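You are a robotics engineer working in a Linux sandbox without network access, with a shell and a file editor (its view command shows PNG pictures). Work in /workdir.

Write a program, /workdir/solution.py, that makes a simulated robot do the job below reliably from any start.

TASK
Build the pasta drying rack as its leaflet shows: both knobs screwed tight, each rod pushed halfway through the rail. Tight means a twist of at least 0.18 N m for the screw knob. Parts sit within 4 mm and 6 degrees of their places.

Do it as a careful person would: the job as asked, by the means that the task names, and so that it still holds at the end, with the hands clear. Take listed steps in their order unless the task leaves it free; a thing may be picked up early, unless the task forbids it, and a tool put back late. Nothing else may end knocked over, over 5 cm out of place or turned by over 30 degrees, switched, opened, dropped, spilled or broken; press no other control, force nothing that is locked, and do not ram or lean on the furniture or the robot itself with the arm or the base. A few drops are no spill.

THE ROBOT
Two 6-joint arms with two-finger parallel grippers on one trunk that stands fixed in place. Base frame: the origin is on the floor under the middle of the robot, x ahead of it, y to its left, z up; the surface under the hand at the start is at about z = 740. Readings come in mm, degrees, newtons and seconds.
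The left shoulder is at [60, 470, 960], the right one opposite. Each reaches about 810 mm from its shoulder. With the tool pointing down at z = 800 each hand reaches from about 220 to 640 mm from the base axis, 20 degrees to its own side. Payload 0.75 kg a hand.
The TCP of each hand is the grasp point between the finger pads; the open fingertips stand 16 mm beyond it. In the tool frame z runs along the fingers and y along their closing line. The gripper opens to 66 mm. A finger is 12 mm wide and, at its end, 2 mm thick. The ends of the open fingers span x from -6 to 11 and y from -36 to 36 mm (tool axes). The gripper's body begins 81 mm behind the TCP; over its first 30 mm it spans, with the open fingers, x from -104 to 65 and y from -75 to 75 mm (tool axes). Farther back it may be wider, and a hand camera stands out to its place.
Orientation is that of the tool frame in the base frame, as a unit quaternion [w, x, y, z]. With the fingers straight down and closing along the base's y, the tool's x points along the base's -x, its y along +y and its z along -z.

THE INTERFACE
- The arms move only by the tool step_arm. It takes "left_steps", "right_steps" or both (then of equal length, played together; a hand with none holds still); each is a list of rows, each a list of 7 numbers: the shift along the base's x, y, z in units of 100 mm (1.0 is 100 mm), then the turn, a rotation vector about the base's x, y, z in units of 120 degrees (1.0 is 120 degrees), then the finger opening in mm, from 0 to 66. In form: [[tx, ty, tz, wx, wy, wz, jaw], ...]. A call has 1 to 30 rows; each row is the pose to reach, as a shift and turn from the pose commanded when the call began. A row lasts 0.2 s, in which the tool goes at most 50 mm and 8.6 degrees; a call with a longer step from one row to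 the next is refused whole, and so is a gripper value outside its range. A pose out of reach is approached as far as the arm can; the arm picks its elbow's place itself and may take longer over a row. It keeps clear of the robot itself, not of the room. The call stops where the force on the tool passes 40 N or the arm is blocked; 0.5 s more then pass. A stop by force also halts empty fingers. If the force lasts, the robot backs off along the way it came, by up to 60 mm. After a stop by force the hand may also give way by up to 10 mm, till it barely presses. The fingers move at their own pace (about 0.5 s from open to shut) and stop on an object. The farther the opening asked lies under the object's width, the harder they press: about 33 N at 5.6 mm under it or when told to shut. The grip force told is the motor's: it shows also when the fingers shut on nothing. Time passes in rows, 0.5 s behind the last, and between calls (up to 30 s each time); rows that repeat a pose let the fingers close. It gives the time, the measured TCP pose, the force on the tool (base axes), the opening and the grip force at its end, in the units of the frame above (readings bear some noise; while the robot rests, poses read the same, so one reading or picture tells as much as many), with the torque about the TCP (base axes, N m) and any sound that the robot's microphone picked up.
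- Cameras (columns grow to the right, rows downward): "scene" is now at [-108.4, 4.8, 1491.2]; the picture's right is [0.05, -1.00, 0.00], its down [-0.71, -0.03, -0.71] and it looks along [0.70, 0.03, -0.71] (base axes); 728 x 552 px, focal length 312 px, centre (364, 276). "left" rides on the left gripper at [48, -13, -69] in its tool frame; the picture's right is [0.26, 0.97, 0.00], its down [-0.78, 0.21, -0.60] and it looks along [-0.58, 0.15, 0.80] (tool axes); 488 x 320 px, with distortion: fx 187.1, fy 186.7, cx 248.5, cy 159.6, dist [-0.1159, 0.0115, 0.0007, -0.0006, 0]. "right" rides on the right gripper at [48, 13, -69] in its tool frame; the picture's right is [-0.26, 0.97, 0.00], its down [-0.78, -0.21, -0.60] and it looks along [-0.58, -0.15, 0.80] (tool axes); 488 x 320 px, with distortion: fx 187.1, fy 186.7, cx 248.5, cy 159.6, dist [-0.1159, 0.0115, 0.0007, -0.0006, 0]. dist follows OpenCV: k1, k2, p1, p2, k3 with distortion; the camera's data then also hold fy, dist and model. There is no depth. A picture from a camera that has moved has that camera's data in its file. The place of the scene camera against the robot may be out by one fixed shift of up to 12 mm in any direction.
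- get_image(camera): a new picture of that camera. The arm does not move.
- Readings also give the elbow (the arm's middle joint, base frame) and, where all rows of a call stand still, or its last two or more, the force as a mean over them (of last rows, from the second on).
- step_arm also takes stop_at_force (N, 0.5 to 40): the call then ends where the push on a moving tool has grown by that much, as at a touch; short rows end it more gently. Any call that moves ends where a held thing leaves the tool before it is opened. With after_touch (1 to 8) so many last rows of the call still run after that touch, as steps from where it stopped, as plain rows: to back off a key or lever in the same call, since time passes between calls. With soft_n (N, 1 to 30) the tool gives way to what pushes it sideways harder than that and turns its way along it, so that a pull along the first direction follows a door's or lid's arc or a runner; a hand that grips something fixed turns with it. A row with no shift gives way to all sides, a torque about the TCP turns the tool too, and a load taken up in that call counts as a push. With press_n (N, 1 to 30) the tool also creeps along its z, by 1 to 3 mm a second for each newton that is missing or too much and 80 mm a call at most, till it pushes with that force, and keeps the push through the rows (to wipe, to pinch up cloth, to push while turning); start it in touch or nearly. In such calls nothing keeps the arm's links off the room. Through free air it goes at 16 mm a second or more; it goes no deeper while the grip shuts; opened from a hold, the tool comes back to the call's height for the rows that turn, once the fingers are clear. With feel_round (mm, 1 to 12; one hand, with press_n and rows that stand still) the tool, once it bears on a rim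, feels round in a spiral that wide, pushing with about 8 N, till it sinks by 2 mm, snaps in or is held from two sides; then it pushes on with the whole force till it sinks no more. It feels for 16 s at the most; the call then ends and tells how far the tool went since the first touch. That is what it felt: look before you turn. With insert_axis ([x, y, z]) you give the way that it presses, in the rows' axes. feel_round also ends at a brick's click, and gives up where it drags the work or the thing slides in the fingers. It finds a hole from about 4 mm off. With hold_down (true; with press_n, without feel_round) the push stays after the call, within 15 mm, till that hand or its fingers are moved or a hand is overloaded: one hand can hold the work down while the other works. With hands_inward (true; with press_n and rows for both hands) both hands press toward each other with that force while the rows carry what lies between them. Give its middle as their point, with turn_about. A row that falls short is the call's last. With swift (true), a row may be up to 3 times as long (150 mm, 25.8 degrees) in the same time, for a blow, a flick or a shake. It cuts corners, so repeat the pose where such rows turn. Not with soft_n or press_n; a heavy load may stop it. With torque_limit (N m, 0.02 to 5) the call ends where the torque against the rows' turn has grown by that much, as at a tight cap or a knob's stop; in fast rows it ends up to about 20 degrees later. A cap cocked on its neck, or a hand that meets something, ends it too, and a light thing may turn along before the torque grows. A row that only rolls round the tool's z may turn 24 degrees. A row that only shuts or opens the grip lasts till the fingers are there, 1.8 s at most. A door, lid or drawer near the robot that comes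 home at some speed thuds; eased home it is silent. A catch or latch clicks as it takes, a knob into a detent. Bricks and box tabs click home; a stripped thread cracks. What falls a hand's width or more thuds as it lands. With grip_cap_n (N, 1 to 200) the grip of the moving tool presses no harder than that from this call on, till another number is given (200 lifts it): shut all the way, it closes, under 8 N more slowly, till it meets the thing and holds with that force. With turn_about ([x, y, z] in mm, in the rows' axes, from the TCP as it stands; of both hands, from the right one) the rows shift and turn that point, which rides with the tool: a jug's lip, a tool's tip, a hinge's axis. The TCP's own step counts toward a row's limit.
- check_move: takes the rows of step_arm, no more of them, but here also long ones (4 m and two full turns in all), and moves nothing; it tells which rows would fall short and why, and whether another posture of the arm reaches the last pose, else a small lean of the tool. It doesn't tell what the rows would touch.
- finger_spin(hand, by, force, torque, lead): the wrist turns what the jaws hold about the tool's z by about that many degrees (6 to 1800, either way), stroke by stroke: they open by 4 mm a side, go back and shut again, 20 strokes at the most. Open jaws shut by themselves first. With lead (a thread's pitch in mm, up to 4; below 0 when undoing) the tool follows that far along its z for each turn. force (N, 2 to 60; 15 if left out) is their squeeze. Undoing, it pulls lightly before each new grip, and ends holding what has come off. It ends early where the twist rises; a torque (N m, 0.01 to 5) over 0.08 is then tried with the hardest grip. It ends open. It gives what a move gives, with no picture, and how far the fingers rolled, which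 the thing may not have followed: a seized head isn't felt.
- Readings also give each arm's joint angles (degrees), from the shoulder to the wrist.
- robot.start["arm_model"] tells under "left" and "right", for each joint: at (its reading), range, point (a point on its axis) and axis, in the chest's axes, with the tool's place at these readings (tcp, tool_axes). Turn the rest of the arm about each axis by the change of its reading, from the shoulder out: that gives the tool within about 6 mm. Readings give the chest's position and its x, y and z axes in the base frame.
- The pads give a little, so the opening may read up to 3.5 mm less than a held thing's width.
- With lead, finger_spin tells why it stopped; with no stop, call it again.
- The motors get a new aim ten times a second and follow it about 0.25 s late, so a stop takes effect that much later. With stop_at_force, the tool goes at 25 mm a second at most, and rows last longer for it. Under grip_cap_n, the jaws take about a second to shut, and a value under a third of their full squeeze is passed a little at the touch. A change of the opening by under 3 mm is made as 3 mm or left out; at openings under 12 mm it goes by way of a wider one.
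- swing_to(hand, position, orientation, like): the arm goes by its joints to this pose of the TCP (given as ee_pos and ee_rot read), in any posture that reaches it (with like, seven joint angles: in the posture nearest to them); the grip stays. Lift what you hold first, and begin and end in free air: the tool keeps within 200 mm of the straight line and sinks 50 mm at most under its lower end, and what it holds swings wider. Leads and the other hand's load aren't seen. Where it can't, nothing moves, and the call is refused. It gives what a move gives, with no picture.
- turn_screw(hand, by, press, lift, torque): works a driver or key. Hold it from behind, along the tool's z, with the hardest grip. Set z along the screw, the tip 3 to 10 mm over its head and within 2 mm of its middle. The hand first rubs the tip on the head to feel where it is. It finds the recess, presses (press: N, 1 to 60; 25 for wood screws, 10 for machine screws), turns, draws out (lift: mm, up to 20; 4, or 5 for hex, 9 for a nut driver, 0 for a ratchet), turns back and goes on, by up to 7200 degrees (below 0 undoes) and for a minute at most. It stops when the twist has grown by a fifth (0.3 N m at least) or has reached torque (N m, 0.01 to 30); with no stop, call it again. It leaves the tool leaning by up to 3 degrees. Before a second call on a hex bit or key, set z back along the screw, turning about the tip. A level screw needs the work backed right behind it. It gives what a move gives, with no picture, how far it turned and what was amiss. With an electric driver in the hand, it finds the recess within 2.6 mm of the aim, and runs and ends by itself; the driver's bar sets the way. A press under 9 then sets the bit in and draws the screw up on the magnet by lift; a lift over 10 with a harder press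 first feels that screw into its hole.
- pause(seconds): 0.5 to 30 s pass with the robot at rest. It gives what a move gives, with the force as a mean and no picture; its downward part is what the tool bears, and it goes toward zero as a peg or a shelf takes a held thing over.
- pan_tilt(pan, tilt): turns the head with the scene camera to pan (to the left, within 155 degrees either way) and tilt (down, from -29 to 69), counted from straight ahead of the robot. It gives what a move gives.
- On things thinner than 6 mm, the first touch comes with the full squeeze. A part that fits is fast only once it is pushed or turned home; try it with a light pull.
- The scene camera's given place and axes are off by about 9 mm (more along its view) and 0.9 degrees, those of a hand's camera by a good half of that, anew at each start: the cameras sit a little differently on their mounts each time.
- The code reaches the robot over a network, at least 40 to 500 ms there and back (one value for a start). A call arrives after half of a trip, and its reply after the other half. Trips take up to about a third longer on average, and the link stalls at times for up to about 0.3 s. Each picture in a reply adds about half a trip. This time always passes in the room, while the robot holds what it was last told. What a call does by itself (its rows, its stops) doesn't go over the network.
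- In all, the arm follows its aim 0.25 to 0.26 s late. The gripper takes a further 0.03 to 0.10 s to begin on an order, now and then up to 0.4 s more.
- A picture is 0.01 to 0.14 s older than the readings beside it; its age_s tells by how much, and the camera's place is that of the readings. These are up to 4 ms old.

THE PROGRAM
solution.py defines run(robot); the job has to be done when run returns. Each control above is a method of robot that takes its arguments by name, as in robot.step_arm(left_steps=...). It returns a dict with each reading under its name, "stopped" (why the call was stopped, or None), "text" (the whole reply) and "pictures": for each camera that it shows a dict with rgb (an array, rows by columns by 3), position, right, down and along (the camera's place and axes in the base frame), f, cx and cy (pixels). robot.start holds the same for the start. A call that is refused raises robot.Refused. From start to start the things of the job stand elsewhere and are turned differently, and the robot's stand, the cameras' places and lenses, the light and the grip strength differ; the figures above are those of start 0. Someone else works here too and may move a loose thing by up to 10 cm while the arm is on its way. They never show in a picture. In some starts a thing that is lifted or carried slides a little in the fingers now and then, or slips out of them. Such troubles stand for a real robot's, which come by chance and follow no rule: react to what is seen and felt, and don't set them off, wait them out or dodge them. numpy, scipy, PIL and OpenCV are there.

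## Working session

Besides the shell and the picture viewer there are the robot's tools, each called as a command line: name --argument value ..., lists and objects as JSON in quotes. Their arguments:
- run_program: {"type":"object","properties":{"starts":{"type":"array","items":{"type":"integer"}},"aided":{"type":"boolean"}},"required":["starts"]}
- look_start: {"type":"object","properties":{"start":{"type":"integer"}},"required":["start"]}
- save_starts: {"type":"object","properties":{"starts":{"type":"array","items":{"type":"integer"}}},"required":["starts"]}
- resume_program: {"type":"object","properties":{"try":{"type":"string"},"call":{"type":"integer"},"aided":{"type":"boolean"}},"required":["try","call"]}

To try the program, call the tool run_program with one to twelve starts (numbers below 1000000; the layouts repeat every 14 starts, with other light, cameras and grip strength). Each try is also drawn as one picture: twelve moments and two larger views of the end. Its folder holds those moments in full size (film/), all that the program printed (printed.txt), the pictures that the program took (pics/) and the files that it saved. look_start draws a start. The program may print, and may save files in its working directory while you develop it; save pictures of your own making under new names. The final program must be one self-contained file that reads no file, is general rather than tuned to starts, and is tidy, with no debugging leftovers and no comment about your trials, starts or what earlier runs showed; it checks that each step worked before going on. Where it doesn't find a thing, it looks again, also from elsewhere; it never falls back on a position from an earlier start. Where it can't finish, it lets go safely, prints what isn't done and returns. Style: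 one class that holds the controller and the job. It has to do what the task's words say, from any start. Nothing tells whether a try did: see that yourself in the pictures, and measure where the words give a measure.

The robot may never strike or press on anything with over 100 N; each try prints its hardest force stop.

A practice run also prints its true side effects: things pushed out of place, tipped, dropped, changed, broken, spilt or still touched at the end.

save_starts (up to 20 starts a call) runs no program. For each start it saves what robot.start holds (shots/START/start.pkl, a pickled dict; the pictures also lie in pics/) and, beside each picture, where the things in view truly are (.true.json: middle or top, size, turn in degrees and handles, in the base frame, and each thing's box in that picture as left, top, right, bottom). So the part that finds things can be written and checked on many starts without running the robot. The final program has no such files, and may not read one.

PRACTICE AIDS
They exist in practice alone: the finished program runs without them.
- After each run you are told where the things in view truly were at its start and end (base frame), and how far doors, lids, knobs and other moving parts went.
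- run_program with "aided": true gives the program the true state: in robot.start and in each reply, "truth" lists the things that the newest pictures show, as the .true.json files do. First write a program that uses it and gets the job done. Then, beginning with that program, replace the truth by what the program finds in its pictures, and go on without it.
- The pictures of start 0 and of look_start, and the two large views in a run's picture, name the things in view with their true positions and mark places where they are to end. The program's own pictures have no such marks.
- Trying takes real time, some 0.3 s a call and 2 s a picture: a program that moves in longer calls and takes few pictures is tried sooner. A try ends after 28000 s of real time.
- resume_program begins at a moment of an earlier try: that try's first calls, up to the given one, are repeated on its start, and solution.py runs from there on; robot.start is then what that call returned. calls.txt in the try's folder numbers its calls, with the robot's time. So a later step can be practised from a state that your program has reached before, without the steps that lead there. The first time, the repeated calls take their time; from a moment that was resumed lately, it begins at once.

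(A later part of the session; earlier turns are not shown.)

View /workdir/dev/m.png

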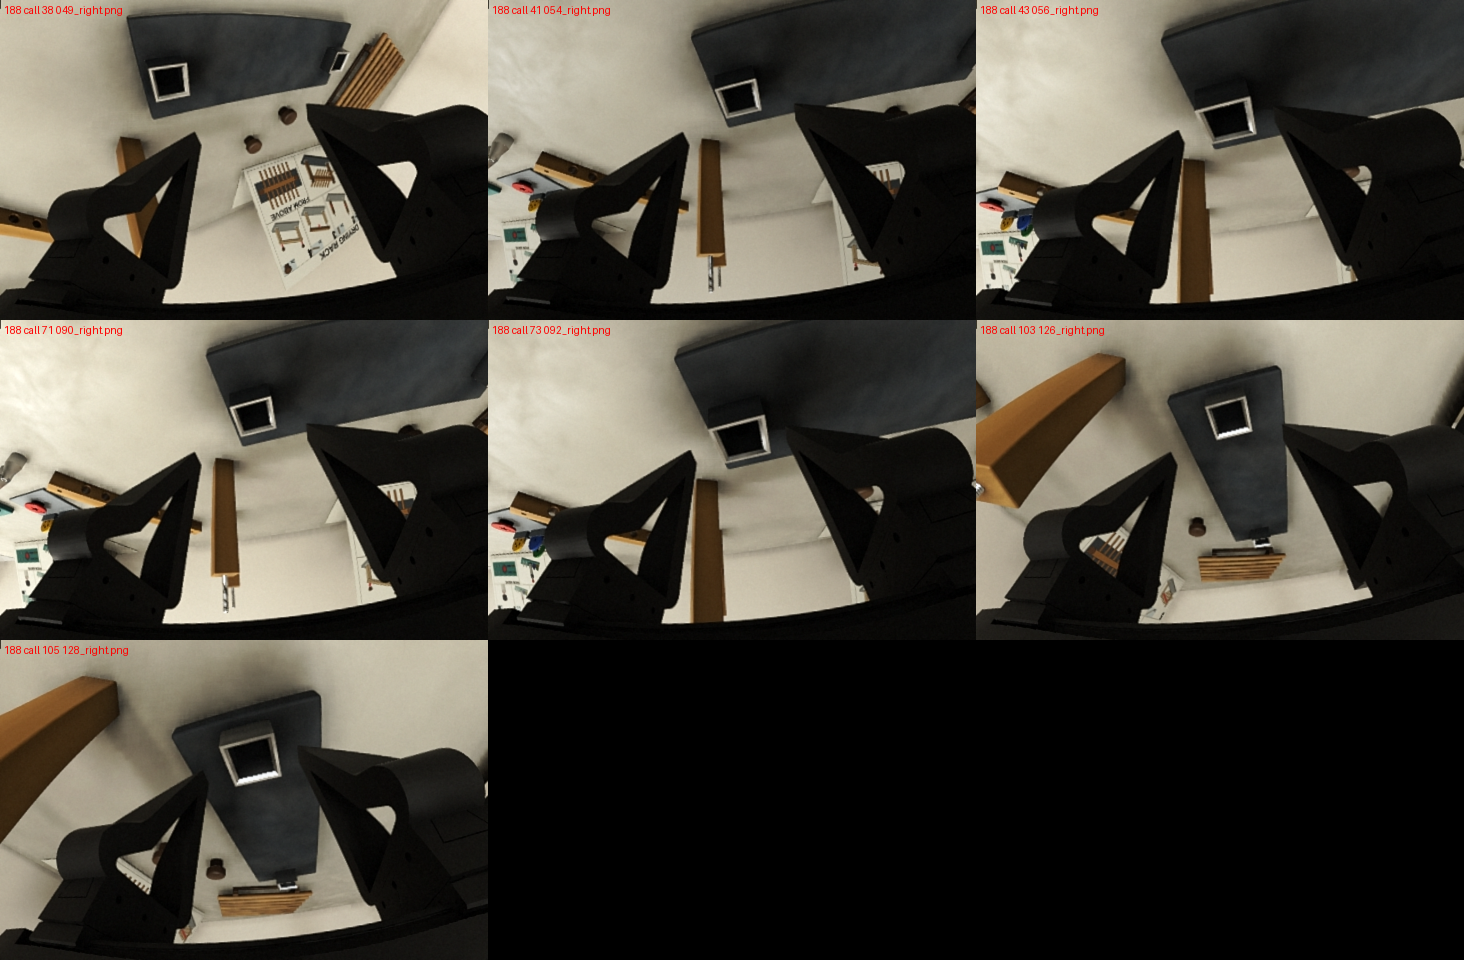

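```bash
cd /workdir; grep -n "#" solution.py | grep -v -- "-----" | cut -c1-170; echo; grep -n -i "open(\|pickle\|truth\|trial\|start [0-9]\|debug\|print(\|^import\|^from\|^class\|^def run" solution.py | cut -c1-150; cmp solution.py runs/039_start180/solution.py && echo "identical to the file that was run"
```

```text
92:LEAST_BEND = 30.0  # A straighter elbow makes its friction read as a large force on the tool.
98:# Standard deviations: joint offsets and their give under gravity, what these leave unexplained,
99:# the noise of a camera's pose, and the error of an outline.
189:TIGHT = 0.18 + 0.055  # N m: what the knob needs, and the wrist's own friction
251:# For each kind of part: how many there are, boxes that hold it, boxes at its core, balls that cover
252:# it, points inside it, the ways it can lie on the table (the first is the usual one), the ways it is
253:# put down, the ways to hold it, and its outline.
609:        # Seen at a grazing angle, the slate mirrors the table.
670:        # The edges' brightness bias is eliminated.
916:                    # Legs that are much like a blocked one are tried later.
1750:            # Its foot stands on the socket's floor, which no picture shows.

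7:from types import SimpleNamespace
9:import cv2
10:import numpy as np
11:from scipy.sparse.csgraph import dijkstra
12:from scipy.spatial.transform import Rotation
23:class Setback(Exception):
414:class PastaRack:
1948:                print("Setback:", trouble)
1954:                print("Setback:", trouble)
1955:        print("Not done: " + ", ".join(self.unfinished()) if self.unfinished() else "The rack is built.")
1958:def run(robot):
identical to the file that was run
```

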